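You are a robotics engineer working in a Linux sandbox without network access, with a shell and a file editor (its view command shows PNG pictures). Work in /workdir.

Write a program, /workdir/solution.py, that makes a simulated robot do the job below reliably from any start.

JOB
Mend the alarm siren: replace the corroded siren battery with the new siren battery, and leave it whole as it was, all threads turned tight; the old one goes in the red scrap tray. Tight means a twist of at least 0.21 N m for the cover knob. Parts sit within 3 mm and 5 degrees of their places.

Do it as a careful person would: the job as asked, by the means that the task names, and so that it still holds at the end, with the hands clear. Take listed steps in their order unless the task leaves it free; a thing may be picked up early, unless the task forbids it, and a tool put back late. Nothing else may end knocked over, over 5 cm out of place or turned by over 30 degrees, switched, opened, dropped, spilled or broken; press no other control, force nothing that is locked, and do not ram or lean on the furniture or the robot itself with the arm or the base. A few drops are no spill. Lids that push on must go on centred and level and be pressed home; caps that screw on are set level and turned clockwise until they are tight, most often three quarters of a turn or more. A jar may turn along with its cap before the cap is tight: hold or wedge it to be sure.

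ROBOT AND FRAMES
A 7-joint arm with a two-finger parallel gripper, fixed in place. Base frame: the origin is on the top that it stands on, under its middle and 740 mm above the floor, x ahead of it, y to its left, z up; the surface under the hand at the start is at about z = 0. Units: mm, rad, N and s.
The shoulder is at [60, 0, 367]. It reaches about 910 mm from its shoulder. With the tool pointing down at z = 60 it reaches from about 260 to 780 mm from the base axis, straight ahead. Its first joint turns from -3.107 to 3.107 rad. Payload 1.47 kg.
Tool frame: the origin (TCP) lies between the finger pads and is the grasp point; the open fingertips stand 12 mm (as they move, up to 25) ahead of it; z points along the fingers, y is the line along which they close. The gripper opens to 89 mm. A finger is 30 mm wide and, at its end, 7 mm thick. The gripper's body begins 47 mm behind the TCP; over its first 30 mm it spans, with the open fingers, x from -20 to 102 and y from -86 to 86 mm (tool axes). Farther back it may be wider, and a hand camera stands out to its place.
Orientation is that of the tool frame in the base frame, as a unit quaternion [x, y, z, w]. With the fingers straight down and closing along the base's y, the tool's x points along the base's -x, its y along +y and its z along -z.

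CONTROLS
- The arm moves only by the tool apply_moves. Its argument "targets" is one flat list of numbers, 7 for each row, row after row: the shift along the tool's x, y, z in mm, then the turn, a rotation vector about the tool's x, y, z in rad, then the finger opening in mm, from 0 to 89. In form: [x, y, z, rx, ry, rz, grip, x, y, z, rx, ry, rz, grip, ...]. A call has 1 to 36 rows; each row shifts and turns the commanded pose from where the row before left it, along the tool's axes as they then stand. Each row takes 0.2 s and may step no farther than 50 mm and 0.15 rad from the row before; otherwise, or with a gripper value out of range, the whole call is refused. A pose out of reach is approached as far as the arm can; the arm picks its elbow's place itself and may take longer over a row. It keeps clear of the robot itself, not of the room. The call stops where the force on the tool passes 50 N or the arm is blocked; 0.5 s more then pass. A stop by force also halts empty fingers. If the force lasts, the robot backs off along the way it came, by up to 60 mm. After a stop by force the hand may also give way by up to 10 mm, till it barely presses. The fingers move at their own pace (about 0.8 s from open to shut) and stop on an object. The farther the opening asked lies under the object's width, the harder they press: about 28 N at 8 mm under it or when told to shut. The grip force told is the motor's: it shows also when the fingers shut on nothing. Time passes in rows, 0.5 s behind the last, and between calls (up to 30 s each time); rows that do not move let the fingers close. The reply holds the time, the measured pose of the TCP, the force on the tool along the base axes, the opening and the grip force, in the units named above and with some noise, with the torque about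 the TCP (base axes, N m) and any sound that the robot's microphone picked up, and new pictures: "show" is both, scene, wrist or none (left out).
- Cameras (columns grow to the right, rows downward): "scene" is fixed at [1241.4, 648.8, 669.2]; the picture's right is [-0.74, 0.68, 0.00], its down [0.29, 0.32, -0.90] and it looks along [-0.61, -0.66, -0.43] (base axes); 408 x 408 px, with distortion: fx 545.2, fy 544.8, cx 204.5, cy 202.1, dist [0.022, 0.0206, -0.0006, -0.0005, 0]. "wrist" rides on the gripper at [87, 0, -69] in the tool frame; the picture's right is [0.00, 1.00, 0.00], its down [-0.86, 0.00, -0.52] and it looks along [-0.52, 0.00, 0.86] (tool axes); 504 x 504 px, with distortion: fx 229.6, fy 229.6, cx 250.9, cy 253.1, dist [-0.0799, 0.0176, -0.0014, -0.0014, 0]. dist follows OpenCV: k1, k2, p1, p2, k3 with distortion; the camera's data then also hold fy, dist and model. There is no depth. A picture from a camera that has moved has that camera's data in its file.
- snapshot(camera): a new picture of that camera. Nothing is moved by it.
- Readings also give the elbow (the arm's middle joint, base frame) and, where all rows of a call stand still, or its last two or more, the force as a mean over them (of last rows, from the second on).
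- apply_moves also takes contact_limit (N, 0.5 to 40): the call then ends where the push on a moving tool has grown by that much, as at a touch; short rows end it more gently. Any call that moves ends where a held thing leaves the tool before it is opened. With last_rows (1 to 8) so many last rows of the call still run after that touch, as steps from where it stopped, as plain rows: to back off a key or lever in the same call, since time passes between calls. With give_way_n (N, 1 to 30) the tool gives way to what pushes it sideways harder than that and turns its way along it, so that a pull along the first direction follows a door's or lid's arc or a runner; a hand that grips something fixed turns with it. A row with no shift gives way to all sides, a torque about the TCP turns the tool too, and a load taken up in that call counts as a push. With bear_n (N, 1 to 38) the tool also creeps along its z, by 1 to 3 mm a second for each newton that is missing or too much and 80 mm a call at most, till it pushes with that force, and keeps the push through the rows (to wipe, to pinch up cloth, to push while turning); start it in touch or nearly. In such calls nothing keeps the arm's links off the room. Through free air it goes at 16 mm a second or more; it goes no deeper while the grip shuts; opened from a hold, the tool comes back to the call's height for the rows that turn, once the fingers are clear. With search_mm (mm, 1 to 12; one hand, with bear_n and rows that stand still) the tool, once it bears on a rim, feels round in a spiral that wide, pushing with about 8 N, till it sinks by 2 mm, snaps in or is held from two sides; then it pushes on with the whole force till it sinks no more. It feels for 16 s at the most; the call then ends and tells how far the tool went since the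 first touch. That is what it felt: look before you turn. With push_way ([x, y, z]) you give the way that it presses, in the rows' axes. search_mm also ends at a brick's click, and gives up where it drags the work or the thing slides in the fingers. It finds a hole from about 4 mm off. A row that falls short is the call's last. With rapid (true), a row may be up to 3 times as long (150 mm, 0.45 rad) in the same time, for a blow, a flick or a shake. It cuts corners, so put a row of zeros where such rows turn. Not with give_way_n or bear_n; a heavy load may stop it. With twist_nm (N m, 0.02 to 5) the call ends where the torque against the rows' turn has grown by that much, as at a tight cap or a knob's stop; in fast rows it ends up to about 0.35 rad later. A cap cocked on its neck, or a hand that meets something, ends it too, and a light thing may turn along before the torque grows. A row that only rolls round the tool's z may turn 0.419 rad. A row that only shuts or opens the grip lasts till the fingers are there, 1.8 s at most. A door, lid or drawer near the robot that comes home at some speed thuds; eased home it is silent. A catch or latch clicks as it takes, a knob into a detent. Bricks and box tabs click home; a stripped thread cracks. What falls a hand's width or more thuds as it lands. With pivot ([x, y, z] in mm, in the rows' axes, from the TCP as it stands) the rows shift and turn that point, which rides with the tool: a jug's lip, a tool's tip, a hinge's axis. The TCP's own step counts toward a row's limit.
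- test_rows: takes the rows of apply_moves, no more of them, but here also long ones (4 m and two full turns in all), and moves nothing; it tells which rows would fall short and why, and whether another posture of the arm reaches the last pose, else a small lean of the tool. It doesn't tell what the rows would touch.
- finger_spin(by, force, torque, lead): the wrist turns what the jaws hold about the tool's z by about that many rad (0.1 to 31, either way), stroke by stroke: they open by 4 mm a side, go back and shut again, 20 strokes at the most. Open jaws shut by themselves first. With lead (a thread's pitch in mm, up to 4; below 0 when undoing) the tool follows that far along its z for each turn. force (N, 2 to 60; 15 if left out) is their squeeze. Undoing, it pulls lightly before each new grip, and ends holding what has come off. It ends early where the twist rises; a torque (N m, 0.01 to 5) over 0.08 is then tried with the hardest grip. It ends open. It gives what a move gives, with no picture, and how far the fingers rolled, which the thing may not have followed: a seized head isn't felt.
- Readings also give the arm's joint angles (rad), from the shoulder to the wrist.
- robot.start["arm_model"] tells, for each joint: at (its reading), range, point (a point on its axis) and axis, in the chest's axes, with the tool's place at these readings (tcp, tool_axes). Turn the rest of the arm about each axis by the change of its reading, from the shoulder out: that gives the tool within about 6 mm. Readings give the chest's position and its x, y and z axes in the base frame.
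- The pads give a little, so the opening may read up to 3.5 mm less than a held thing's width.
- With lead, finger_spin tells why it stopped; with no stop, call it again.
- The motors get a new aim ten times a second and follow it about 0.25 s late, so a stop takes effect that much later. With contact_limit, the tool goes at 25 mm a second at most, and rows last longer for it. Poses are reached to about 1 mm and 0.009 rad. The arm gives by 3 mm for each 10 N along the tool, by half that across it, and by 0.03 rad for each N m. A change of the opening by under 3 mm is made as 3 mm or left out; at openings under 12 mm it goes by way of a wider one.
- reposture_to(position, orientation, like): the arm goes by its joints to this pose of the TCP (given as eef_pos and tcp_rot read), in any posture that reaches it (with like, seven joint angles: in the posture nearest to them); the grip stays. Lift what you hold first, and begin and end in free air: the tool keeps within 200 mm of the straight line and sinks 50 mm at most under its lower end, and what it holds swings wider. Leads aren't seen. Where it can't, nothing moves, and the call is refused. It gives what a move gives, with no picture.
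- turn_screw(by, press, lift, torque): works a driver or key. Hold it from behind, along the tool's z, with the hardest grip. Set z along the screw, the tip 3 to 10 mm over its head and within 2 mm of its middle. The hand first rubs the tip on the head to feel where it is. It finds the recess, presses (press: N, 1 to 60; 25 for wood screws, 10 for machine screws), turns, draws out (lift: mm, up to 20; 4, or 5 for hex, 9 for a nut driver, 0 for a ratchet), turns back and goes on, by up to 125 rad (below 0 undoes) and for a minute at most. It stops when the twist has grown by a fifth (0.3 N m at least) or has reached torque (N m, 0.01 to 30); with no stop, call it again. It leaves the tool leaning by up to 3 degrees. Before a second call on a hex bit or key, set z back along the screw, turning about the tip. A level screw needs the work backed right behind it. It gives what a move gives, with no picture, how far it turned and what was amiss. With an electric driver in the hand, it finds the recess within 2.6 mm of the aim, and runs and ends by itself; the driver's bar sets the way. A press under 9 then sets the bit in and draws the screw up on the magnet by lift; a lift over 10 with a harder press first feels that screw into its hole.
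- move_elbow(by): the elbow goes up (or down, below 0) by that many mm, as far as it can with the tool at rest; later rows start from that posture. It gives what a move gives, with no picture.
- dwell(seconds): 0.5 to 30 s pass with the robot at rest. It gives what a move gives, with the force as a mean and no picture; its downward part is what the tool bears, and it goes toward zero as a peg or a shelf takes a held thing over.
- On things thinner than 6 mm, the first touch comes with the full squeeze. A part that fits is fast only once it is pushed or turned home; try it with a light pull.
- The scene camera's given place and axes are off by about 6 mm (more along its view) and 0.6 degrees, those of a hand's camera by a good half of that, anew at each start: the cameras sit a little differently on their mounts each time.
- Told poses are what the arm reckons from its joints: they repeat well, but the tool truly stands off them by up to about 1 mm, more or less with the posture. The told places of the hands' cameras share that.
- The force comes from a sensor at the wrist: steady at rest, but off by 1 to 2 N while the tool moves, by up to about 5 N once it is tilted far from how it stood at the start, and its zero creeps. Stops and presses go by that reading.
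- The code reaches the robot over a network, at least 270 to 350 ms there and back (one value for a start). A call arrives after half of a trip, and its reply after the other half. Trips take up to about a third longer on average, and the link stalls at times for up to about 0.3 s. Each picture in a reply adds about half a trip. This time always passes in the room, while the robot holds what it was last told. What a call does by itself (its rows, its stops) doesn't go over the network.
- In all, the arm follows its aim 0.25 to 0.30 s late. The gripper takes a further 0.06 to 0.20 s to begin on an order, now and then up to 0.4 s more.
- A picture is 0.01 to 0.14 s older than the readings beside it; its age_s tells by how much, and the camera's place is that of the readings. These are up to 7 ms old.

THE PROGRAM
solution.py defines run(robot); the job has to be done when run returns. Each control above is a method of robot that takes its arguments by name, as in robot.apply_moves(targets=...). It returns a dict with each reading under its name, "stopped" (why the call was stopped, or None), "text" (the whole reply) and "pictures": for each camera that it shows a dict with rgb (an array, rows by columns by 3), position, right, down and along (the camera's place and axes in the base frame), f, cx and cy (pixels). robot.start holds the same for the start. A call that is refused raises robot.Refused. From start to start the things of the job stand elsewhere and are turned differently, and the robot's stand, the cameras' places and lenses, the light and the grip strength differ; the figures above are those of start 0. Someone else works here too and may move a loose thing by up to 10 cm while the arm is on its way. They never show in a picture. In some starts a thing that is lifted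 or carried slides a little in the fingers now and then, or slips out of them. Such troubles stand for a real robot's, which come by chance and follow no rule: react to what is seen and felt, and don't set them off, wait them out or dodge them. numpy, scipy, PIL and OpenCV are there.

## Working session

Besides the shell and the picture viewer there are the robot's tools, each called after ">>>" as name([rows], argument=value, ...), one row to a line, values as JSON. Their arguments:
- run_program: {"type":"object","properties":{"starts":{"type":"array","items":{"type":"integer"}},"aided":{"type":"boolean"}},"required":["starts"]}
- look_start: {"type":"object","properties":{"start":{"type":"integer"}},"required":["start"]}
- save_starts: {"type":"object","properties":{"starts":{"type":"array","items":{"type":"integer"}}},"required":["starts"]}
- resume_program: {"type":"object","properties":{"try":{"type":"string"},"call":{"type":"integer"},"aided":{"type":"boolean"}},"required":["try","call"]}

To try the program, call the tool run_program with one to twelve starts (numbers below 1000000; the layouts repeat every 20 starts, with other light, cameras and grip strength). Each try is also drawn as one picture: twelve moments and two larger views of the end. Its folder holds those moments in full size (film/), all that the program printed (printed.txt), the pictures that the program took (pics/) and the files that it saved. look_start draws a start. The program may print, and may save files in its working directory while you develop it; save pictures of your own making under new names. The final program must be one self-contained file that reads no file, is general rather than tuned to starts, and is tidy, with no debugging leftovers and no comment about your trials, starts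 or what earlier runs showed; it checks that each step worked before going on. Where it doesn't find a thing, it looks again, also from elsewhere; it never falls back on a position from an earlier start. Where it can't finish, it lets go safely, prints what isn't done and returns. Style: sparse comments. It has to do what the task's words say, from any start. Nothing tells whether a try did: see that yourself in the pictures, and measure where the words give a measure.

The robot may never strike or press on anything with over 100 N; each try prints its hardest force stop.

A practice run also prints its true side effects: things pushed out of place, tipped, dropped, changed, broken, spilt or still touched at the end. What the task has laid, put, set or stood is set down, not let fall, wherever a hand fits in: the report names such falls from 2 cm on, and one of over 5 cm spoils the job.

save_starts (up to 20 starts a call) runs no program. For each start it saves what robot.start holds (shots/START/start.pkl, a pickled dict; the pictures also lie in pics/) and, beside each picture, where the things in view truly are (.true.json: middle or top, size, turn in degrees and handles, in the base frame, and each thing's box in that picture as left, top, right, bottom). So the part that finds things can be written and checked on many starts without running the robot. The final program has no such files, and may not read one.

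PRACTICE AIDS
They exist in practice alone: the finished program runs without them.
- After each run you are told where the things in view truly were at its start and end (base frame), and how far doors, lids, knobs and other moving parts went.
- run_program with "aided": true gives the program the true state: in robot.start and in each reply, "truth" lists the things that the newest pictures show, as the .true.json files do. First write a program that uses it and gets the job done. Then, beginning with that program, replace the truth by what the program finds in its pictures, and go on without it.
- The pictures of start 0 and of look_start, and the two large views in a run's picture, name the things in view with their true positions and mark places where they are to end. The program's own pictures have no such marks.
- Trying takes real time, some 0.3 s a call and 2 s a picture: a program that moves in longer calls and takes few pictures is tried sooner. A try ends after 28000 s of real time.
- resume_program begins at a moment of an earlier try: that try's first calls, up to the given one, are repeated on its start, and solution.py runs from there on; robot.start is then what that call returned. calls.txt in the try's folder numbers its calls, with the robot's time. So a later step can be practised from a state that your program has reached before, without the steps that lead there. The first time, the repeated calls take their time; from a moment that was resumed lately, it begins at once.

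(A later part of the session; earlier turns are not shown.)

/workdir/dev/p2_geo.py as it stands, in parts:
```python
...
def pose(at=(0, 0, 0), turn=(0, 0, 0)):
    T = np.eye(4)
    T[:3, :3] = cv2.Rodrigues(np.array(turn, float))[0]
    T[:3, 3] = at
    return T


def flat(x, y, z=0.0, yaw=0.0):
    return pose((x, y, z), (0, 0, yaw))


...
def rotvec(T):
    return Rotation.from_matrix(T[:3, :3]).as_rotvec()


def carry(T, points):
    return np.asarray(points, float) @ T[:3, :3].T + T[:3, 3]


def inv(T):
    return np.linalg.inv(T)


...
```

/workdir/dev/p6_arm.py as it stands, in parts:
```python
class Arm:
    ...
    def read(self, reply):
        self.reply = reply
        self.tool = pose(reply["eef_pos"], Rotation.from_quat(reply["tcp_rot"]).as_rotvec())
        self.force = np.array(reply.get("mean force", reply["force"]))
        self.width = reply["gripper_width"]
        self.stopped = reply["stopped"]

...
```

View /workdir/runs/012_start6/film.png

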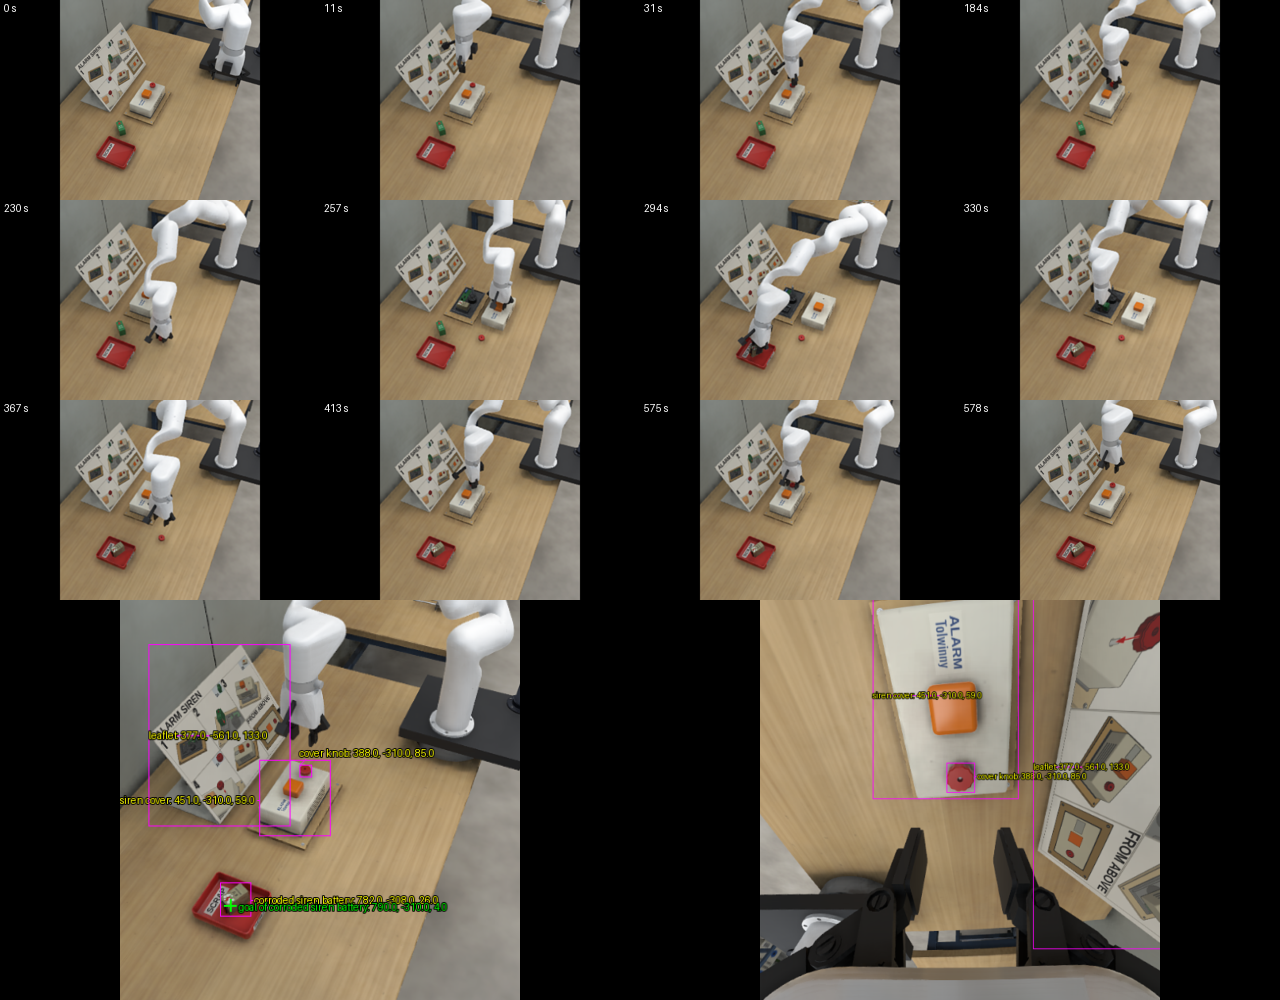

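```bash
cd /workdir; cat > dev/col.py <<'E'
import pickle,json,numpy as np,cv2,math
np.set_printoptions(precision=2,suppress=True,linewidth=220)
def proj(p,X):
    d=X-p['position']; z=d@p['along']; x=d@p['right']/z; y=d@p['down']/z
    k1,k2,p1,p2,k3=p['dist']; r=x*x+y*y; g=1+r*(k1+r*k2)
    return np.stack([p['f']*(x*g+2*p1*x*y+p2*(r+2*x*x))+p['cx'],p['fy']*(y*g+p1*(r+2*y*y)+2*p2*x*y)+p['cy']],-1)
for s in range(20):
    d=pickle.load(open(f'shots/{s}/start.pkl','rb')); T={}
    for cam in ('scene','wrist'):
        for t in json.load(open(f'shots/{s}/pics/000_{cam}.true.json'))['things']: T[t['name']]=t
    c=np.array(T['siren cover']['centre']); y=math.radians(T['siren cover']['yaw']); R=np.array([[math.cos(y),-math.sin(y),0],[math.sin(y),math.cos(y),0],[0,0,1]]); c[2]=0
    pts={'wood':c+R@[0,-150,0],'cover':c+R@[-40,-42,76],'handle':c+[0,0,102],'knob':c+R@[70,0,94],'tray':np.array(T['scrap']['top']),'bat':np.array(T['new siren battery']['centre'])+[0,0,10]}
    for cam in (('scene','wrist') if s%3==0 else ('scene',) if s%3==1 else ('wrist',)):
        p=d['pictures'][cam]; o=[]
        for n,X in pts.items():
            u,v=np.round(proj(p,X)).astype(int)
            if 2<u<p['rgb'].shape[1]-3 and 2<v<p['rgb'].shape[0]-3:
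                m=np.median(p['rgb'][v-1:v+2,u-1:u+2].reshape(-1,3),0); L=np.log(m+4)
                o.append('%s %3d %5.2f %5.2f'%(n[:3],m.max(),L[0]-L[1],L[1]-L[2]))
            else: o.append(' '*19)
        print('%2d'%s,cam[0],' | '.join(o))
E
python3 dev/col.py
```

```text
 0 s woo 159  0.12  0.29 | cov 157 -0.01  0.03 | han 153  0.53  0.94 | kno 140  0.08  0.09 | tra 138  1.27  0.03 | bat  75 -0.21  0.48
 0 w woo 160  0.16  0.26 | cov 172  0.03  0.06 | han 164  0.62  0.97 | kno 131  0.95  0.04 | tra 144  1.03 -0.04 | bat 146 -0.26  0.19
 1 s woo 199  0.15  0.38 | cov 202  0.05  0.10 | han 166  0.17  0.31 | kno 215  0.04  0.13 | tra 195  1.23  0.17 | bat 105 -0.28  0.46
 2 w woo 192  0.13  0.30 | cov 228  0.00  0.09 | han 233  0.46  0.52 |                     | tra 187  0.95  0.03 | bat 162 -0.56  0.37
 3 s woo 167  0.14  0.33 | cov 187  0.01  0.09 | han 196  0.61  1.43 | kno 140  1.00  0.19 | tra 168  1.14  0.10 | bat 129 -0.55  0.36
 3 w woo 186  0.14  0.34 | cov 211  0.02  0.10 | han 217  0.61  1.46 | kno 164  1.12  0.14 | tra 172  1.08  0.07 | bat 179 -0.29  0.23
 4 s woo 173  0.17  0.34 | cov 191  0.04  0.08 | han 193  0.10  0.14 | kno 162  0.22  0.37 | tra 162  1.12  0.08 | bat 176 -0.34  0.25
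 5 w woo 175  0.18  0.33 | cov 200  0.06  0.10 | han 197  0.65  1.32 | kno 158  1.10  0.12 | tra 165  1.10  0.07 | bat 119 -0.44  0.39
 6 s woo 179  0.17  0.32 | cov 206  0.05  0.09 | han 214  0.63  1.26 | kno 156  0.93  0.15 | tra 176  1.03  0.05 | bat 169 -0.36  0.26
 6 w woo 175  0.16  0.33 | cov 208  0.03  0.08 |                     |                     | tra 166  1.08  0.02 | bat  74 -0.57  0.57
 7 s woo 174  0.16  0.33 | cov 204  0.02  0.09 | han 201  0.59  0.89 | kno 182  0.14  0.17 | tra 160  1.25  0.09 | bat  73 -0.61  0.56
 8 w woo 153  0.21  0.33 | cov 178  0.06  0.09 | han 181  0.69  1.40 | kno 142  1.27  0.13 | tra  35  0.11  0.06 | bat  96  0.19  0.36
 9 s woo 185  0.20  0.34 | cov 218  0.08  0.08 | han 223  0.67  1.26 | kno 166  1.20  0.13 | tra 175  1.18  0.08 | bat 118 -0.53  0.43
 9 w woo 154  0.16  0.29 | cov 178  0.02  0.03 |                     |                     | tra 148  1.17 -0.06 | bat  83 -0.62  0.48
10 s woo 184  0.15  0.36 | cov 209  0.03  0.13 | han 210  0.60  1.47 | kno 204  0.24  0.11 | tra 177  1.12  0.13 | bat 157 -0.49  0.36
11 w woo  38  0.10  0.20 | cov 214  0.02  0.12 | han 216  0.53  0.70 | kno 175  0.86  0.08 | tra 165  1.00  0.12 | bat  96 -0.53  0.58
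12 s woo 182  0.19  0.36 | cov 186  0.07  0.13 | han 170  0.08  0.15 | kno 159  0.20  0.39 | tra 168  0.93  0.08 | bat 142 -0.49  0.39
12 w woo 184  0.16  0.28 | cov 201  0.03  0.09 | han 200  0.55  0.66 | kno 172  0.67  0.06 | tra 157  1.04  0.04 | bat 150 -0.47  0.34
13 s woo 159  0.14  0.30 | cov 174  0.01  0.06 | han 151  0.62  0.81 | kno 103  0.41  0.07 | tra 147  1.23  0.07 | bat  72 -0.59  0.52
14 w woo 170  0.24  0.36 | cov 195  0.09  0.11 | han 206  0.64  0.80 | kno 167  0.97  0.05 | tra 160  1.21  0.06 | bat 130 -0.38  0.34
15 s woo 175  0.16  0.31 | cov 195  0.03  0.08 | han 190  0.31  0.35 | kno 166  0.22  0.33 | tra 172  1.09  0.07 | bat 184 -0.32  0.23
15 w woo 180  0.15  0.34 |                     |                     |                     | tra 175  1.13  0.04 | bat 112 -0.63  0.48
16 s woo 180  0.16  0.38 | cov 214  0.02  0.12 | han 218  0.62  1.39 | kno 174  1.16  0.18 | tra 175  1.18  0.14 | bat  93 -0.60  0.60
17 w woo 186  0.11  0.24 | cov 214 -0.01  0.01 | han 198  0.55  0.82 | kno 151  0.66 -0.02 | tra 164  0.97 -0.08 | bat 137 -0.57  0.28
18 s woo 191  0.13  0.31 | cov 227  0.00  0.07 | han 219  0.58  1.24 | kno 148  1.02  0.10 | tra 178  1.13  0.07 | bat 140 -0.74  0.44
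18 w woo 193  0.18  0.31 | cov 221  0.05  0.10 | han 227  0.52  0.60 | kno 187  0.76  0.07 | tra 185  0.97  0.07 | bat 132 -0.21  0.37
19 s woo 186  0.15  0.33 | cov 223  0.03  0.07 | han 209  0.54  0.74 | kno 168  0.61  0.27 | tra 177  1.25  0.06 | bat  93 -0.77  0.55
```

```bash
cd /workdir; cat > dev/p3_view.py <<'E'
def shades(rgb):
    """Redness over green, greenness over blue (both as logarithms) and brightness."""
    log = np.log(np.maximum(rgb, 0) + 4)
    return log[..., 0] - log[..., 1], log[..., 1] - log[..., 2], rgb.max(-1)


COLOURS = {
    "wood": lambda a, b, v: (a > 0.085) & (a < 0.29) & (b > 0.19) & (b < 0.62) & (v > 70),
    "white": lambda a, b, v: (a > -0.08) & (a < 0.11) & (b > -0.05) & (b < 0.21) & (v > 95),
    "orange": lambda a, b, v: (a > 0.36) & (b > 0.42) & (b > 0.55 * a) & (v > 45),
    "red": lambda a, b, v: (a > 0.5) & (b < 0.45 * a) & (v > 35),
    "green": lambda a, b, v: (a < -0.14) & (b > 0.1) & (v > 25),
    "olive": lambda a, b, v: (a > -0.06) & (a < 0.115) & (b > 0.17) & (b < 0.7) & (v > 40) & (v < 175),
    "steel": lambda a, b, v: (abs(a) < 0.11) & (b < 0.13) & (v > 80),
}


def is_colour(name, rgb):
    return COLOURS[name](*shades(rgb))


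class Camera:
    """Brightness and colour balance of a camera, and how it really sits on its mount."""

    def __init__(self, picture):
        self.fix = np.eye(4)
        self.gain = np.ones(3, np.float32)
        self.balance([picture["rgb"]])

    def balance(self, images):
        pixels = np.vstack([cv2.blur(rgb, (5, 5))[::4, ::4].reshape(-1, 3) for rgb in images]).astype(np.float32)
        a, b, v = shades(pixels)
        wood = pixels[(a > 0.04) & (a < 0.34) & (b > 0.2) & (b < 0.52) & (v > 70)]
        if len(wood) > 200:
            self.gain = (WOOD_RGB / np.median(wood, 0)).astype(np.float32)


class View:
    def __init__(self, picture, camera, tool=None, width=None):
        self.camera, self.tool, self.width = camera, tool, width
        self.raw = picture["rgb"]
        self.rgb = cv2.GaussianBlur(self.raw.astype(np.float32), (0, 0), 0.6) * camera.gain
        axes = np.column_stack([picture["right"], picture["down"], picture["along"]])
        self.told = pose(picture["position"], Rotation.from_matrix(axes).as_rotvec())
        self.focal = np.array([picture["f"], picture.get("fy", picture["f"])])
        self.centre = np.array([picture["cx"], picture["cy"]])
        self.dist = np.array(picture.get("dist", np.zeros(5)), float)
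        self.masks = {}
        self.clear = self.unblocked()

    @property
    def eye(self):
        return self.told @ self.camera.fix

    def plane(self, points):
        local = carry(inv(self.eye), points)
        return local[..., :2] / np.maximum(local[..., 2:], 1e-3)

    def project(self, points):
        xy = self.plane(points)
        xy = xy / np.maximum(1, np.linalg.norm(xy, axis=-1, keepdims=True) / 3)
        x, y = xy[..., 0], xy[..., 1]
        k1, k2, p1, p2, k3 = self.dist
        r = x * x + y * y
        radial = 1 + r * (k1 + r * (k2 + r * k3))
        bent = np.stack([x * radial + 2 * p1 * x * y + p2 * (r + 2 * x * x),
                         y * radial + p1 * (r + 2 * y * y) + 2 * p2 * x * y], -1)
        return bent * self.focal + self.centre

    def ground(self, pixel, z):
        """Where a pixel's ray meets the level z, or None."""
        matrix = np.array([[self.focal[0], 0, self.centre[0]], [0, self.focal[1], self.centre[1]], [0, 0, 1]])
        xy = cv2.undistortPoints(np.array([[pixel]], float), matrix, self.dist)[0, 0]
        ray, origin = self.eye[:3, :3] @ [*xy, 1], self.eye[:3, 3]
        return origin + ray * (z - origin[2]) / ray[2] if ray[2] < -0.12 and origin[2] > z else None

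    def paint(self, image, points, value):
        hull = cv2.convexHull(self.project(points).astype(np.float32))
        cv2.fillConvexPoly(image, np.round(hull * 16).astype(np.int32), value, shift=4)

    def unblocked(self):
        """The pixels that the hand itself does not hide."""
        clear = np.zeros(self.raw.shape[:2], np.uint8)
        clear[2:-2, 2:-2] = 1
        if self.tool is not None:
            half, tip = self.width / 2, tip_reach(self.width)
            for side in (1, -1):
                pad = [(x, side * y, z) for x in (-16, 16) for y, z in
                       ((half - 1, tip + 1), (half + 9, tip + 1), (half + 16, tip - 22), (half + 20, tip - 62), (half - 1, tip - 62))]
                link = [(x, side * y, z) for x in (-18, 18) for y, z in
                        ((half + 2, tip - 38), (half + 26, tip - 34), (half + 52, -44), (90, -75), (8, -75))]
                self.paint(clear, carry(self.tool, pad), 0)
                self.paint(clear, carry(self.tool, link), 0)
            clear[int(self.project(carry(self.tool, BODY_EDGE))[1]):] = 0
        return clear

    def mask(self, colour):
        if colour not in self.masks:
            self.masks[colour] = is_colour(colour, self.rgb).astype(np.uint8) & self.clear
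        return self.masks[colour]

    def at(self, image, pixels):
        size = np.array(image.shape[1::-1])
        index = np.clip(np.round(pixels), 0, size - 1).astype(int)
        return image[index[..., 1], index[..., 0]]

    def blobs(self, colour):
        """Middle and area of each patch of a colour."""
        mask = cv2.morphologyEx(self.mask(colour), cv2.MORPH_CLOSE, np.ones((3, 3), np.uint8))
        _, _, stats, middles = cv2.connectedComponentsWithStats(mask)
        return [(m, s[cv2.CC_STAT_AREA]) for m, s in zip(middles[1:], stats[1:]) if s[cv2.CC_STAT_AREA] >= 8]

    def area(self, points):
        return cv2.contourArea(cv2.convexHull(self.project(points).astype(np.float32)))

    def outline(self, T, corners, spacing):
        """Points on a convex part's outline (in its own frame), their pixels and outward normals."""
        ring = cv2.convexHull(self.plane(carry(T, corners)).astype(np.float32), returnPoints=False)[:, 0]
        loop = corners[np.append(ring, ring[0])]
        pixels = self.project(carry(T, loop))
        run = np.append(0, np.cumsum(np.linalg.norm(np.diff(pixels, axis=0), axis=1)))
        marks = np.linspace(0, run[-1], int(np.clip(run[-1] / spacing, 12, 160)), endpoint=False)
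        points, ahead, behind = (np.column_stack([np.interp((marks + shift) % run[-1], run, c) for c in loop.T])
                                 for shift in (0, 0.7, -0.7))
        here = self.project(carry(T, points))
        along = self.project(carry(T, ahead)) - self.project(carry(T, behind))
        normals = along[:, ::-1] * [1, -1] / np.maximum(np.linalg.norm(along, axis=1, keepdims=True), 1e-9)
        return points, here, normals * np.sign(np.sum(normals * (here - here.mean(0))))

    def edges(self, T, part, span):
        """Looks across the expected outline for where the part's colour ends."""
        points, pixels, normals = self.outline(T, part.corners, 3.0)
        steps = np.arange(-span - 3, span + 3.01, 0.5)
        line = (pixels[:, None] + normals[:, None] * steps[:, None]).astype(np.float32)
        rgb = cv2.remap(self.rgb, line[..., 0], line[..., 1], cv2.INTER_LINEAR)
        clear = self.at(self.clear, line) > 0
        count = len(steps) - 12

        def shifted(array, by):
            return array[:, 6 + by:6 + by + count]

        inner = is_colour(part.colour, (shifted(rgb, -3) + shifted(rgb, -4) + shifted(rgb, -5)) / 3)
        outer = is_colour(part.colour, (shifted(rgb, 3) + shifted(rgb, 4) + shifted(rgb, 5)) / 3)
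        seen = shifted(clear, -4) & shifted(clear, 3)
        slope = np.linalg.norm(shifted(rgb, 1) - shifted(rgb, -1), axis=-1)
        peak = np.zeros_like(seen)
        peak[:, 1:-1] = (slope[:, 1:-1] >= slope[:, :-2]) & (slope[:, 1:-1] > slope[:, 2:])
        offsets = steps[6:-6]
        worth = (inner & ~outer & seen & peak) * np.sqrt(slope) / (1 + (offsets / (span + 1)) ** 2)
        rows = np.flatnonzero(worth.max(1) > 1.5)
        best = worth[rows].argmax(1)
        left, top, right = (slope[rows, best + k] for k in (-1, 0, 1))
        found = offsets[best] + 0.25 * (left - right) / np.minimum(left - 2 * top + right, -1e-6)
        visible = int(seen[:, count // 2].sum())
        return points[rows], pixels[rows] + normals[rows] * found[:, None], normals[rows], visible


E
cat > dev/k_tmp.py <<'E'
OPEN = 89.0
WRIST = (247.0, 76.0)
WRIST_REACH = 635.0
WOOD_RGB = np.array([178.0, 151.0, 108.0])
BODY_EDGE = (27.0, 0.0, -41.0)
def tip_reach(width):
    return float(np.interp(width, (0, 15, 32, 46, 60, 75, 89), (25.5, 25.5, 24.8, 23.4, 21.3, 17.6, 12.4)))
E
cat > dev/common.py <<'E'
import pickle, sys, os, math, numpy as np, cv2
np.set_printoptions(precision=2, suppress=True, linewidth=220)
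def load(*parts):
    g = {}
    exec(compile(''.join(open('/workdir/dev/' + p + '.py').read() for p in parts), 'parts', 'exec'), g)
    return g
def log(run): return pickle.load(open(f'/workdir/runs/{run}/log.pkl', 'rb'))
def truths(L):
    T = {}; out = []
    for tag, kw, r in L:
        T = dict(T)
        for t in r.get('truth', []): T[t['name']] = t
        out.append(T)
    return out
def sheet(ims, cols, name='a', scale=1.0):
    ims = [np.clip(i, 0, 255).astype(np.uint8) for i in ims]
    h = max(i.shape[0] for i in ims); w = max(i.shape[1] for i in ims)
    M = np.zeros((h * ((len(ims) + cols - 1) // cols), w * cols, 3), np.uint8)
    for k, i in enumerate(ims): M[h * (k // cols):h * (k // cols) + i.shape[0], w * (k % cols):w * (k % cols) + i.shape[1]] = i
    if scale != 1: M = cv2.resize(M, None, fx=scale, fy=scale, interpolation=cv2.INTER_AREA if scale < 1 else cv2.INTER_CUBIC)
    cv2.imwrite(f'/workdir/pics/{name}.png', M[..., ::-1])
E
cat > dev/t1.py <<'E'
from common import *
globals().update(load('p0_head', 'k_tmp', 'p2_geo', 'p3_view'))
def tool(r): return pose(r['eef_pos'], Rotation.from_quat(r['tcp_rot']).as_rotvec())
C = dict(wood=(150,110,60), olive=(200,200,0), white=(255,255,255), orange=(255,140,0), red=(255,0,60), green=(0,220,0))
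ims = []
for run, pick in (('012_start1', ('calib', 1)), ('012_start3', ('look corroded siren battery', 1)), ('012_start5', ('left corroded siren battery', 0)), ('012_start6', ('carry new siren battery', 0))):
    L = log(run); cam = Camera(L[0][2]['pictures']['wrist'])
    ms = np.array([(inv(tool(r)) @ View(r['pictures']['wrist'], cam).told)[:3, 3] for t, k, r in L if 'wrist' in r['pictures']]); print(run, ms.mean(0), ms.std(0), ms[0], cam.gain)
    r = [r for t, k, r in L if t == pick[0] and 'wrist' in r['pictures']][pick[1]]
    v = View(r['pictures']['wrist'], cam, tool(r), r['gripper_width'])
    im = v.rgb.copy(); im[v.clear == 0] = im[v.clear == 0] * 0.7 + (0, 0, 70)
    m = np.zeros_like(im)
    for c, col in C.items(): m[v.mask(c) > 0] = col
    ims.append(np.vstack([im, m]))
sheet(ims, 4, scale=0.9)
E
cd dev; python3 t1.py
```

```text
012_start1 [ 86.81   0.35 -69.19] [0.31 0.44 0.15] [ 86.9  -0.5 -69.2] [0.99 1.04 1.11]
012_start3 [ 86.46   0.23 -69.19] [0.32 0.37 0.16] [ 86.4   -0.37 -69.2 ] [1.   0.99 1.01]
012_start5 [ 87.01  -0.26 -69.09] [0.39 0.47 0.17] [ 86.8    0.81 -69.2 ] [1.15 1.21 1.24]
012_start6 [ 87.11   0.05 -69.05] [0.48 0.41 0.16] [ 86.06  -0.2  -68.87] [1.04 1.05 1.04]
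```

View /workdir/pics/a.png

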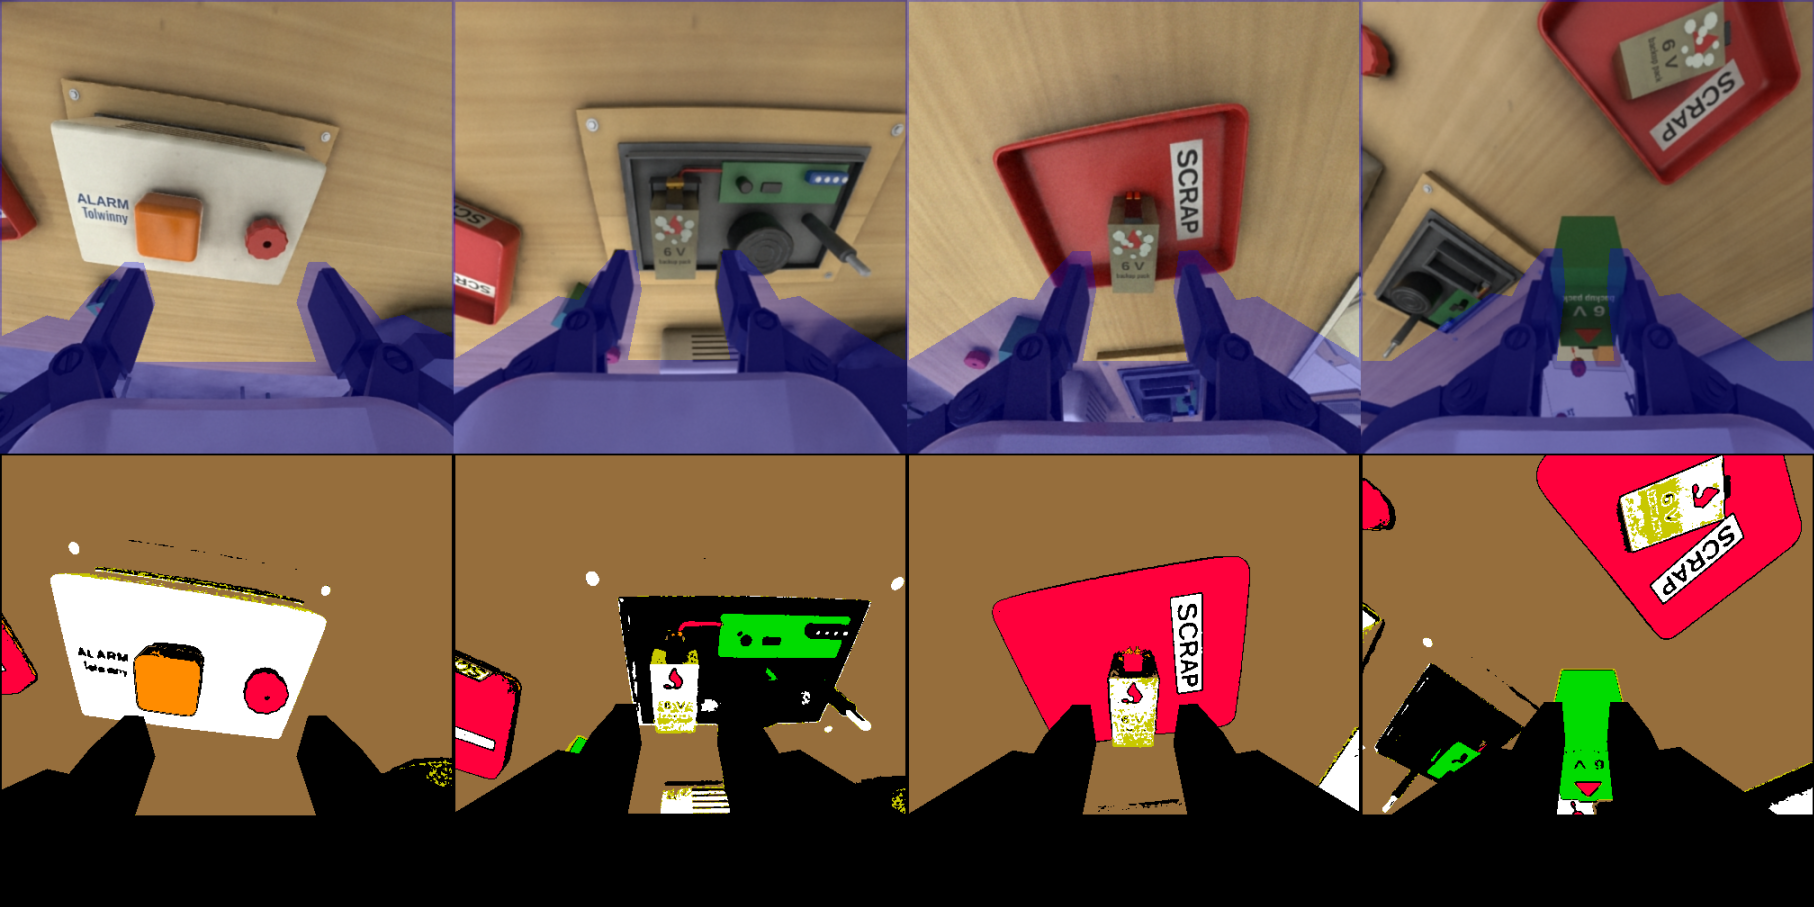

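```bash
cd /workdir/dev; cat > t2.py <<'E'
from common import *
globals().update(load('p0_head', 'k_tmp', 'p2_geo', 'p3_view'))
def tool(r): return pose(r['eef_pos'], Rotation.from_quat(r['tcp_rot']).as_rotvec())
for run in ('012_start1','012_start5'):
    L = log(run); cam = Camera(L[0][2]['pictures']['wrist']); M = []; X = []
    for t, k, r in L:
        if 'wrist' not in r['pictures']: continue
        T = tool(r); m = inv(T) @ View(r['pictures']['wrist'], cam).told; M.append(m)
        X.append([*(T[:3, :3].T @ [0, 0, -1])[:2], T[0, 0], T[1, 0], 1])
    X = np.array(X); Y = np.array([[*m[:3, 3], *(1000 * rotvec(m @ inv(M[0])))] for m in M])
    print(Y.std(0)); c = np.linalg.lstsq(X, Y, rcond=None)[0]; print(c); print((Y - X @ c).std(0)); print(np.corrcoef(Y.T)[:3, 3:]); print(Y[9:16])
E
python3 t2.py
```

```text
[0.31 0.44 0.15 0.92 1.07 0.64]
[[-13.59  -6.48  -0.2  -10.24 123.91 -43.96]
 [  0.88 -10.3  -15.   -69.54  29.62  -2.75]
 [ -0.07   0.62  -0.01   0.28   1.15  -0.08]
 [ -0.56  -0.14  -0.01  -1.43   0.17   0.33]
 [ 86.7   -0.02 -69.2    0.57   1.61  -0.59]]
[0.16 0.17 0.14 0.64 0.67 0.61]
[[ 0.59 -0.33 -0.09]
 [ 0.27  0.58  0.15]
 [ 0.13 -0.34  0.15]]
[[ 86.98   0.58 -69.19   2.3    3.21  -1.15]
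 [ 87.12   0.6  -69.19   1.96   2.99  -1.02]
 [ 86.56  -0.5  -69.05   0.6   -0.14  -0.05]
 [ 86.5   -0.69 -69.15   0.33   0.21  -0.51]
 [ 86.71   0.5  -69.01   1.78   1.94  -1.56]
 [ 86.57   0.69 -69.15   1.24   3.46   0.56]
 [ 86.57   0.69 -69.25   1.     3.04   0.42]]
[0.39 0.47 0.17 0.98 0.92 0.92]
[[-10.82  -5.43  -5.71  13.12  70.31 -59.84]
 [ 11.62  12.85   6.83 -58.06 -34.52  14.73]
 [ -0.01  -0.71   0.03   1.12  -0.2   -0.01]
 [  0.68  -0.1   -0.03   0.03   1.11  -0.46]
 [ 86.69   0.05 -69.1    1.23  -0.1    0.06]]
[0.14 0.15 0.16 0.7  0.7  0.88]
[[-0.03  0.4  -0.19]
 [-0.64  0.03  0.17]
 [-0.03 -0.56  0.24]]
[[ 87.02  -0.53 -68.8    1.43   0.06   1.5 ]
 [ 87.02  -0.53 -68.8    1.9   -0.39   1.51]
 [ 86.87   0.93 -68.9    0.26  -0.33   1.2 ]
 [ 86.81   0.3  -69.22  -0.74   0.71   1.24]
 [ 87.09  -0.38 -69.16   1.55   1.59  -1.5 ]
 [ 87.42  -0.47 -69.01   1.17  -0.27  -0.6 ]
 [ 87.38  -0.33 -69.11   1.39  -0.62  -0.84]]
```

```bash
cd /workdir/dev; python3 - <<'E'
s = open('p3_view.py').read()
s = s.replace('''    def __init__(self, picture):
        self.fix = np.eye(4)
        self.gain''', '''    def __init__(self, picture, tool=None):
        axes = np.column_stack([picture["right"], picture["down"], picture["along"]])
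        told = pose(picture["position"], Rotation.from_matrix(axes).as_rotvec())
        self.told = told if tool is None else inv(tool) @ told
        self.mount = self.told
        self.gain''')
s = s.replace('''        axes = np.column_stack([picture["right"], picture["down"], picture["along"]])
        self.told = pose(picture["position"], Rotation.from_matrix(axes).as_rotvec())
        self.focal''', '''        self.focal''')
s = s.replace("return self.told @ self.camera.fix", "return self.camera.mount if self.tool is None else self.tool @ self.camera.mount")
s = s.replace('"olive": lambda a, b, v: (a > -0.06) & (a < 0.115) & (b > 0.17) & (b < 0.7) & (v > 40) & (v < 175),', '"olive": lambda a, b, v: (a > -0.08) & (a < 0.1) & (b > 0.13) & (b < 0.7) & (v > 45),')
open('p3_view.py', 'w').write(s)
E
cat > p2b_shapes.py <<'E'
def drum(radius, z0, z1, x=0.0, y=0.0):
    angles = np.linspace(0, 2 * math.pi, 24, endpoint=False)
    return np.array([(x + radius * math.cos(a), y + radius * math.sin(a), z) for a in angles for z in {z0, z1}])


def slab(half_x, half_y, z0, z1, corner=0.0):
    """A box with rounded upright edges."""
    angles = np.linspace(0, math.pi / 2, 5 if corner else 1)
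    return np.array([(sx * (half_x - corner + corner * math.cos(a)), sy * (half_y - corner + corner * math.sin(a)), z)
                     for a in angles for sx in (1, -1) for sy in (1, -1) for z in {z0, z1}])


def pillow(half_x, half_y, z0, z1, corner):
    """A box with rounded upright and top edges."""
    layers = [slab(half_x, half_y, z0, z0, corner)]
    for a in np.linspace(0, math.pi / 2, 4):
        less, z = corner * (1 - math.cos(a)), z1 - corner * (1 - math.sin(a))
        layers.append(slab(half_x - less, half_y - less, z, z, corner - less + 0.01))
    return np.vstack(layers)


class Part:
    """A convex piece of one colour."""

    def __init__(self, colour, corners, weight=1.0):
        self.colour, self.corners, self.weight = colour, corners, weight

    def moved(self, T):
        return Part(self.colour, carry(T, self.corners), self.weight)


E
cat > t3.py <<'E'
from common import *
globals().update(load('p0_head', 'k_tmp', 'p2_geo', 'p2b_shapes', 'p3_view'))
def tool(r): return pose(r['eef_pos'], Rotation.from_quat(r['tcp_rot']).as_rotvec())
names = 'kr kz0 kz1 kx hx hy hz0 hc cx cy cc sx sy sz sr'.split()
q0 = np.array([15.4, 77, 93.5, 62, 22, 22, 80, 5, 95, 60, 5, 112, 77, 12, 4.5])
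def model(q):
    kr, kz0, kz1, kx, hx, hy, hz0, hc, cx, cy, cc, sx, sy, sz, sr = q
    return [Part('red', drum(kr, kz0, kz1, kx)), Part('orange', pillow(hx, hy, hz0, 102, hc)), Part('white', pillow(cx, cy, 70, 76, cc))] + [Part('steel', drum(sr, sz, sz, a * sx, b * sy)) for a in (1, -1) for b in (1, -1)]
D = []
for run in sys.argv[1:]:
    L = log(run); cam = Camera(L[0][2]['pictures']['wrist'], tool(L[0][2])); t = truths(L)[0]['siren cover']
    V = [View(r['pictures']['wrist'], cam, tool(r), r['gripper_width']) for tg, k, r in L if tg in ('survey', 'calib') and 'wrist' in r['pictures']]
    D.append((cam, V, flat(*t['centre'][:2], 0, math.radians(t['yaw']))))
x = np.concatenate([q0, np.zeros(9 * len(D))]); nq = len(q0)
def setup(x, i):
    cam, V, S = D[i]; u = x[nq + 9 * i:nq + 9 * i + 9]
    cam.mount = cam.told @ pose(u[:3], u[3:6] / 100); return V, S @ flat(u[6], u[7], 0, u[8] / 100)
for span in (8, 5, 3, 2, 2):
    obs = []; P = model(x[:nq])
    for i in range(len(D)):
        V, S = setup(x, i)
        for j, v in enumerate(V):
            for k, p in enumerate(P):
                pts, px, n, vis = v.edges(S, p, span)
                if len(pts) < 4: continue
                dd = np.linalg.norm(pts[:, None] - p.corners[None], axis=-1); o = np.argsort(dd, 1)[:, :4]; w = 1 / (np.take_along_axis(dd, o, 1) + 1e-3); w /= w.sum(1, keepdims=True)
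                obs.append((i, j, k, pts - (p.corners[o] * w[..., None]).sum(1), o, w, px, n))
    def res(x, split=False):
        P = model(x[:nq]); out = []; st = [setup(x, i) for i in range(len(D))]
        for i, j, k, off, o, w, px, n in obs:
            V, S = st[i]; out.append(((V[j].project(carry(S, off + (P[k].corners[o] * w[..., None]).sum(1))) - px) * n).sum(1))
        return out if split else np.concatenate(out + [(x[:nq] - q0) * 0.05])
    x = least_squares(res, x, loss='soft_l1', f_scale=0.4, max_nfev=8).x
print(dict(zip(names, x[:nq].round(2).tolist()))); print(x[nq:].reshape(-1, 9))
R = res(x, True)
for k in range(7):
    r = np.concatenate([a for a, o in zip(R, obs) if o[2] == k] + [[0]]); print(k, len(r), np.median(abs(r)).round(2), r.std().round(2))
ims = []; P = model(x[:nq])
for i, j in ((0, 1), (1, 4), (2, 5), (3, 6)):
    V, S = setup(x, i); v = V[j]; im = cv2.resize(v.rgb, None, fx=2, fy=2, interpolation=cv2.INTER_CUBIC)
    for p in P:
        for u in v.outline(S, p.corners, 3)[1]: cv2.circle(im, tuple(np.round(u * 2 + .5).astype(int)), 1, (0, 0, 255), -1)
    ims.append(im[100:720, 50:950])
sheet(ims, 2)
E
time python3 t3.py 012_start1 012_start3 012_start5 012_start6
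```

```text
{'kr': 15.47, 'kz0': 83.0, 'kz1': 91.66, 'kx': 61.58, 'hx': 26.28, 'hy': 21.31, 'hz0': 80.68, 'hc': 5.08, 'cx': 94.57, 'cy': 59.82, 'cc': 5.13, 'sx': 113.45, 'sy': 73.57, 'sz': 13.24, 'sr': 4.22}
[[-3.51  0.51  4.49  0.24  0.8  -1.03  0.28 -0.24  0.88]
 [ 3.25  3.64 -0.74  0.5   0.47  0.59  0.71  0.23 -0.35]
 [-0.81 -3.71  6.49  0.33 -0.06  0.02  0.53 -0.45 -0.22]
 [ 0.04 -2.05  7.69 -0.14 -0.12  0.51 -0.33  0.58 -0.38]]
0 1137 0.38 0.58
1 688 0.28 0.53
2 4237 0.21 0.36
3 271 0.26 0.43
4 260 0.21 0.33
5 222 0.27 0.45
6 195 0.24 0.36
real	0m13.919s
user	0m15.474s
sys	0m0.326s
```

View /workdir/pics/a.png

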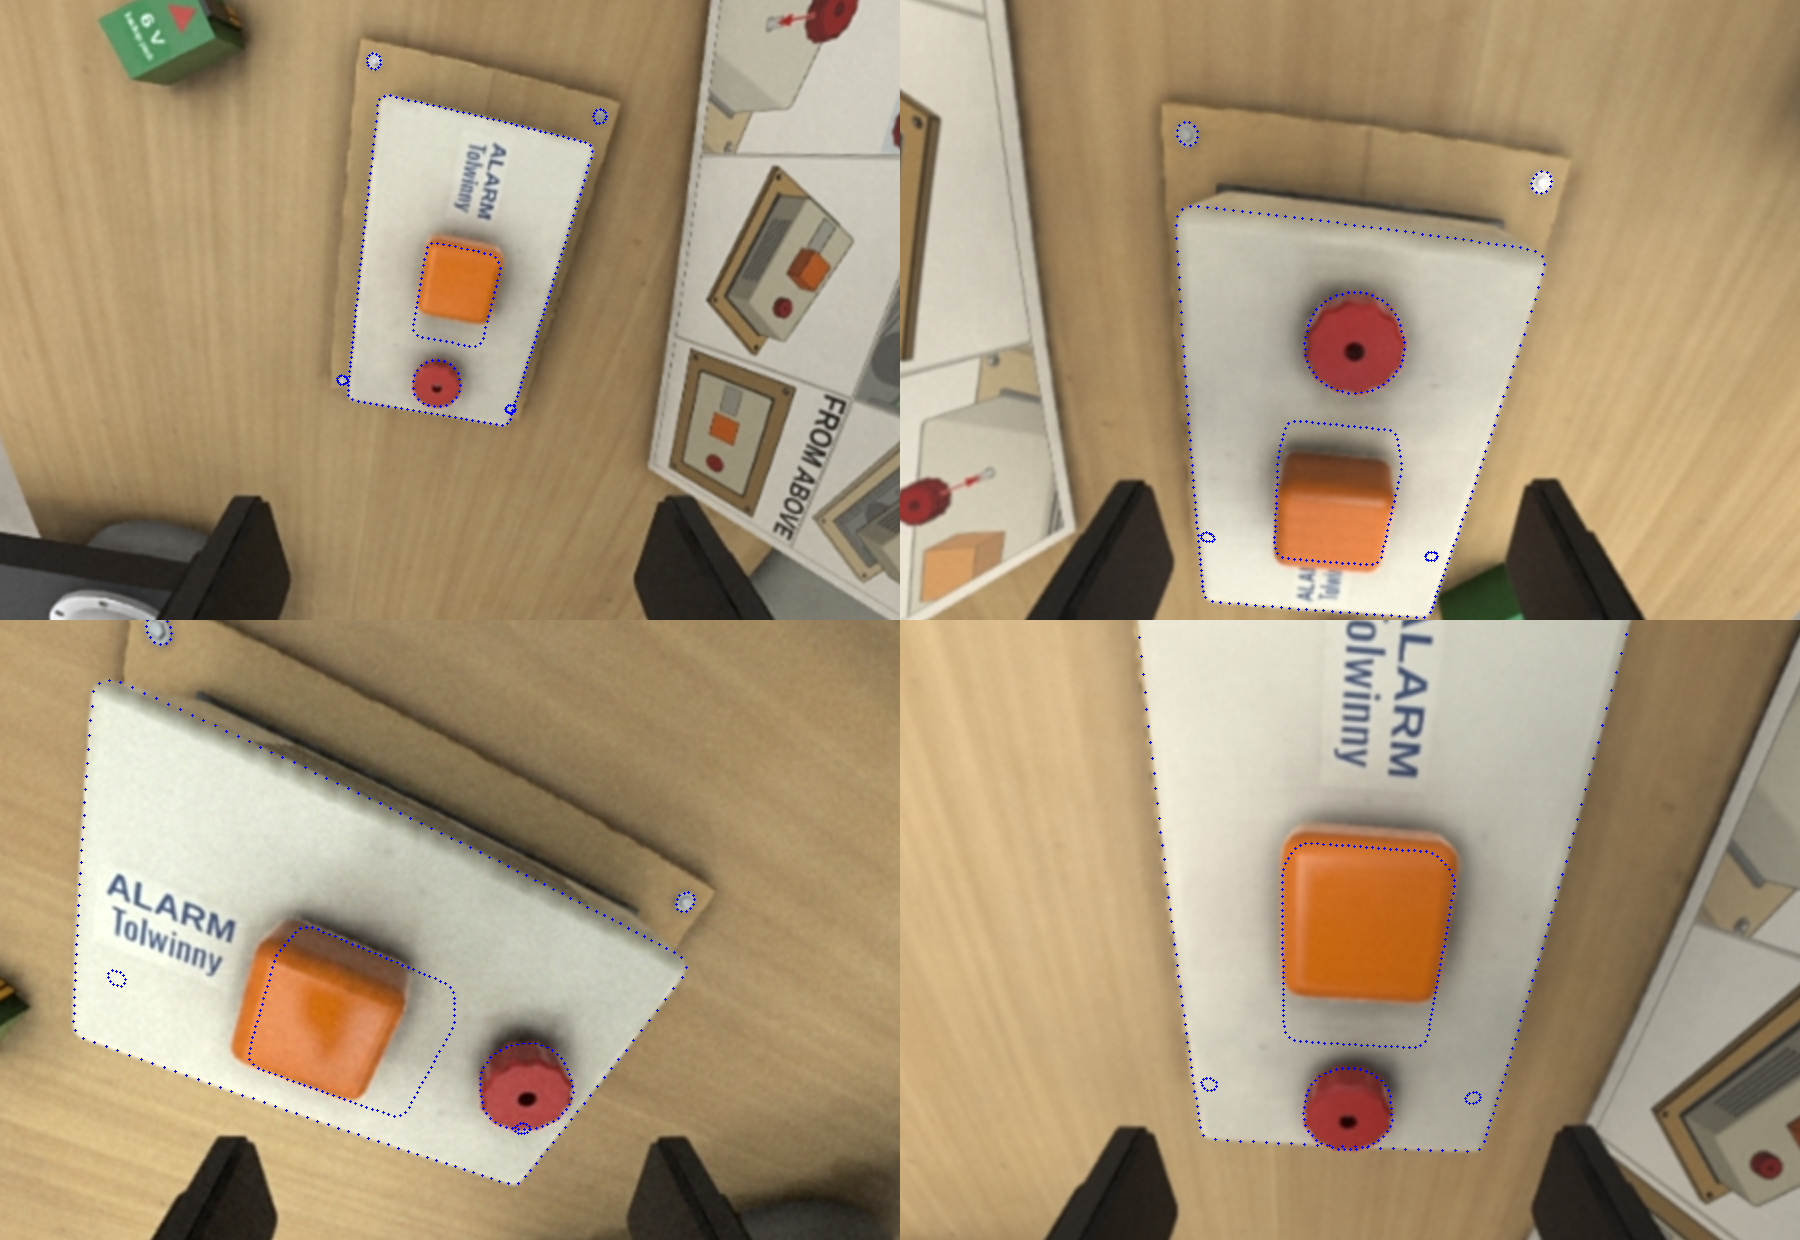

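```bash
cd /workdir/dev; python3 - <<'E'
s = open('p2b_shapes.py').read()
s = s[:s.index('class Part')] + '''class Part:
    """A convex piece of one colour, whose outline is sharp above a given height."""

    def __init__(self, colour, corners, sharp_above=-math.inf):
        self.colour, self.corners, self.sharp_above = colour, corners, sharp_above

    def moved(self, x, z):
        return Part(self.colour, self.corners + (x, 0, z), self.sharp_above + z)


'''
open('p2b_shapes.py', 'w').write(s)
s = open('p3_view.py').read()
s = s.replace("seen = shifted(clear, -4) & shifted(clear, 3)", "seen = shifted(clear, -4) & shifted(clear, 3) & (points[:, 2:] > part.sharp_above)")
s = s.replace('''    "steel"''', '''    "black": lambda a, b, v: v < 62,
    "dark": lambda a, b, v: v < 110,
    "steel"''')
open('p3_view.py', 'w').write(s)
s = open('t3.py').read()
s = s.replace("names = 'kr kz0 kz1 kx hx hy hz0 hc cx cy cc sx sy sz sr'", "names = 'kr pr kz1 kx hx hy h0 hc cx cy cc sx sy sz sr pz'").replace("[15.4, 77, 93.5, 62, 22, 22, 80, 5, 95, 60, 5, 112, 77, 12, 4.5]", "[15.4, 3, 93, 62, 22, 22, -10, 5, 95, 60, 5, 113.5, 73.5, 12, 4.2, 93]")
s = s.replace("kr, kz0, kz1, kx, hx, hy, hz0, hc, cx, cy, cc, sx, sy, sz, sr = q", "kr, pr, kz1, kx, hx, hy, h0, hc, cx, cy, cc, sx, sy, sz, sr, pz = q")
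s = s.replace("Part('red', drum(kr, kz0, kz1, kx)), Part('orange', pillow(hx, hy, hz0, 102, hc)), Part('white', pillow(cx, cy, 70, 76, cc))]", "Part('red', drum(kr, 76, kz1, kx), 88), Part('orange', pillow(hx, hy, 76, 102, hc) + (h0, 0, 0), 94), Part('white', pillow(cx, cy, 16, 76, cc), 68), Part('black', drum(pr, pz, pz, kx))]").replace('range(7)', 'range(8)')
open('t3.py', 'w').write(s)
E
python3 t3.py 012_start1 012_start3 012_start5 012_start6
```

```text
{'kr': 15.51, 'pr': 2.99, 'kz1': 92.58, 'kx': 62.06, 'hx': 21.34, 'hy': 21.47, 'h0': -10.07, 'hc': 4.51, 'cx': 94.37, 'cy': 59.36, 'cc': 2.21, 'sx': 113.87, 'sy': 73.86, 'sz': 13.98, 'sr': 4.24, 'pz': 94.28}
[[-3.11  0.25  2.61 -0.1   0.58 -0.7   0.14 -0.16  0.5 ]
 [ 3.02  3.41 -2.61  0.17  0.63  0.38  0.55  0.15 -0.11]
 [-0.45 -3.59  4.79  0.13 -0.17  0.07  0.39 -0.45 -0.3 ]
 [-0.17 -2.05  5.93 -0.38  0.01  0.34 -0.43  0.52 -0.15]]
0 685 0.34 0.48
1 1212 0.22 0.35
2 3848 0.17 0.31
3 138 0.16 0.34
4 271 0.29 0.44
5 254 0.24 0.36
6 225 0.27 0.4
7 194 0.25 0.37
```

```bash
cd /workdir/dev; cat > t4.py <<'E'
from common import *
globals().update(load('p0_head', 'k_tmp', 'p2_geo', 'p2b_shapes', 'p3_view'))
def tool(r): return pose(r['eef_pos'], Rotation.from_quat(r['tcp_rot']).as_rotvec())
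L = log('012_start3'); TT = truths(L); cam = Camera(L[0][2]['pictures']['wrist'], tool(L[0][2])); cam.mount = cam.told @ pose((3.02, 3.41, -2.61), (.0017, .0063, .0038))
def rect(i, T, hx, hy, z, k):
    r = L[i][2]; v = View(r['pictures']['wrist'], cam, tool(r), r['gripper_width'])
    X = np.stack(np.broadcast_arrays(np.arange(-hx, hx, 1 / k)[None], np.arange(hy, -hy, -1 / k)[:, None], z), -1)
    uv = v.project(carry(T, X)).astype('f'); im = cv2.remap(v.rgb, uv[..., 0], uv[..., 1], cv2.INTER_CUBIC)
    for x in range(-hx // 10 * 10, hx + 1, 10):
        for y in range(-hy // 10 * 10, hy + 1, 10): cv2.circle(im, (int((x + hx) * k), int((hy - y) * k)), 3 if x == y == 0 else 1, (0, 0, 255), -1)
    return im
def tp(i, n):
    t = TT[i][n]; T = flat(*t['centre'][:2], t['foot_top_z'][0], math.radians(t['yaw']))
    return T @ flat(0, -2, 0, math.pi / 2) if 'battery' in n else T
def idx(tag): return [i for i, (t, k, r) in enumerate(L) if t == tag and 'wrist' in r['pictures']]
ims = []
for n in ('new siren battery', 'corroded siren battery'):
    i = idx('look ' + n)[1]; ims.append(rect(i, tp(i, n), 40, 25, 44, 7))
i = idx('open')[0]; S = flat(310.5, 350.15, 0, -math.pi / 2); ims.append(rect(i, S, 140, 88, 16, 2))
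sheet(ims, 3)
E
python3 t4.py
```

```text
(no output)
```

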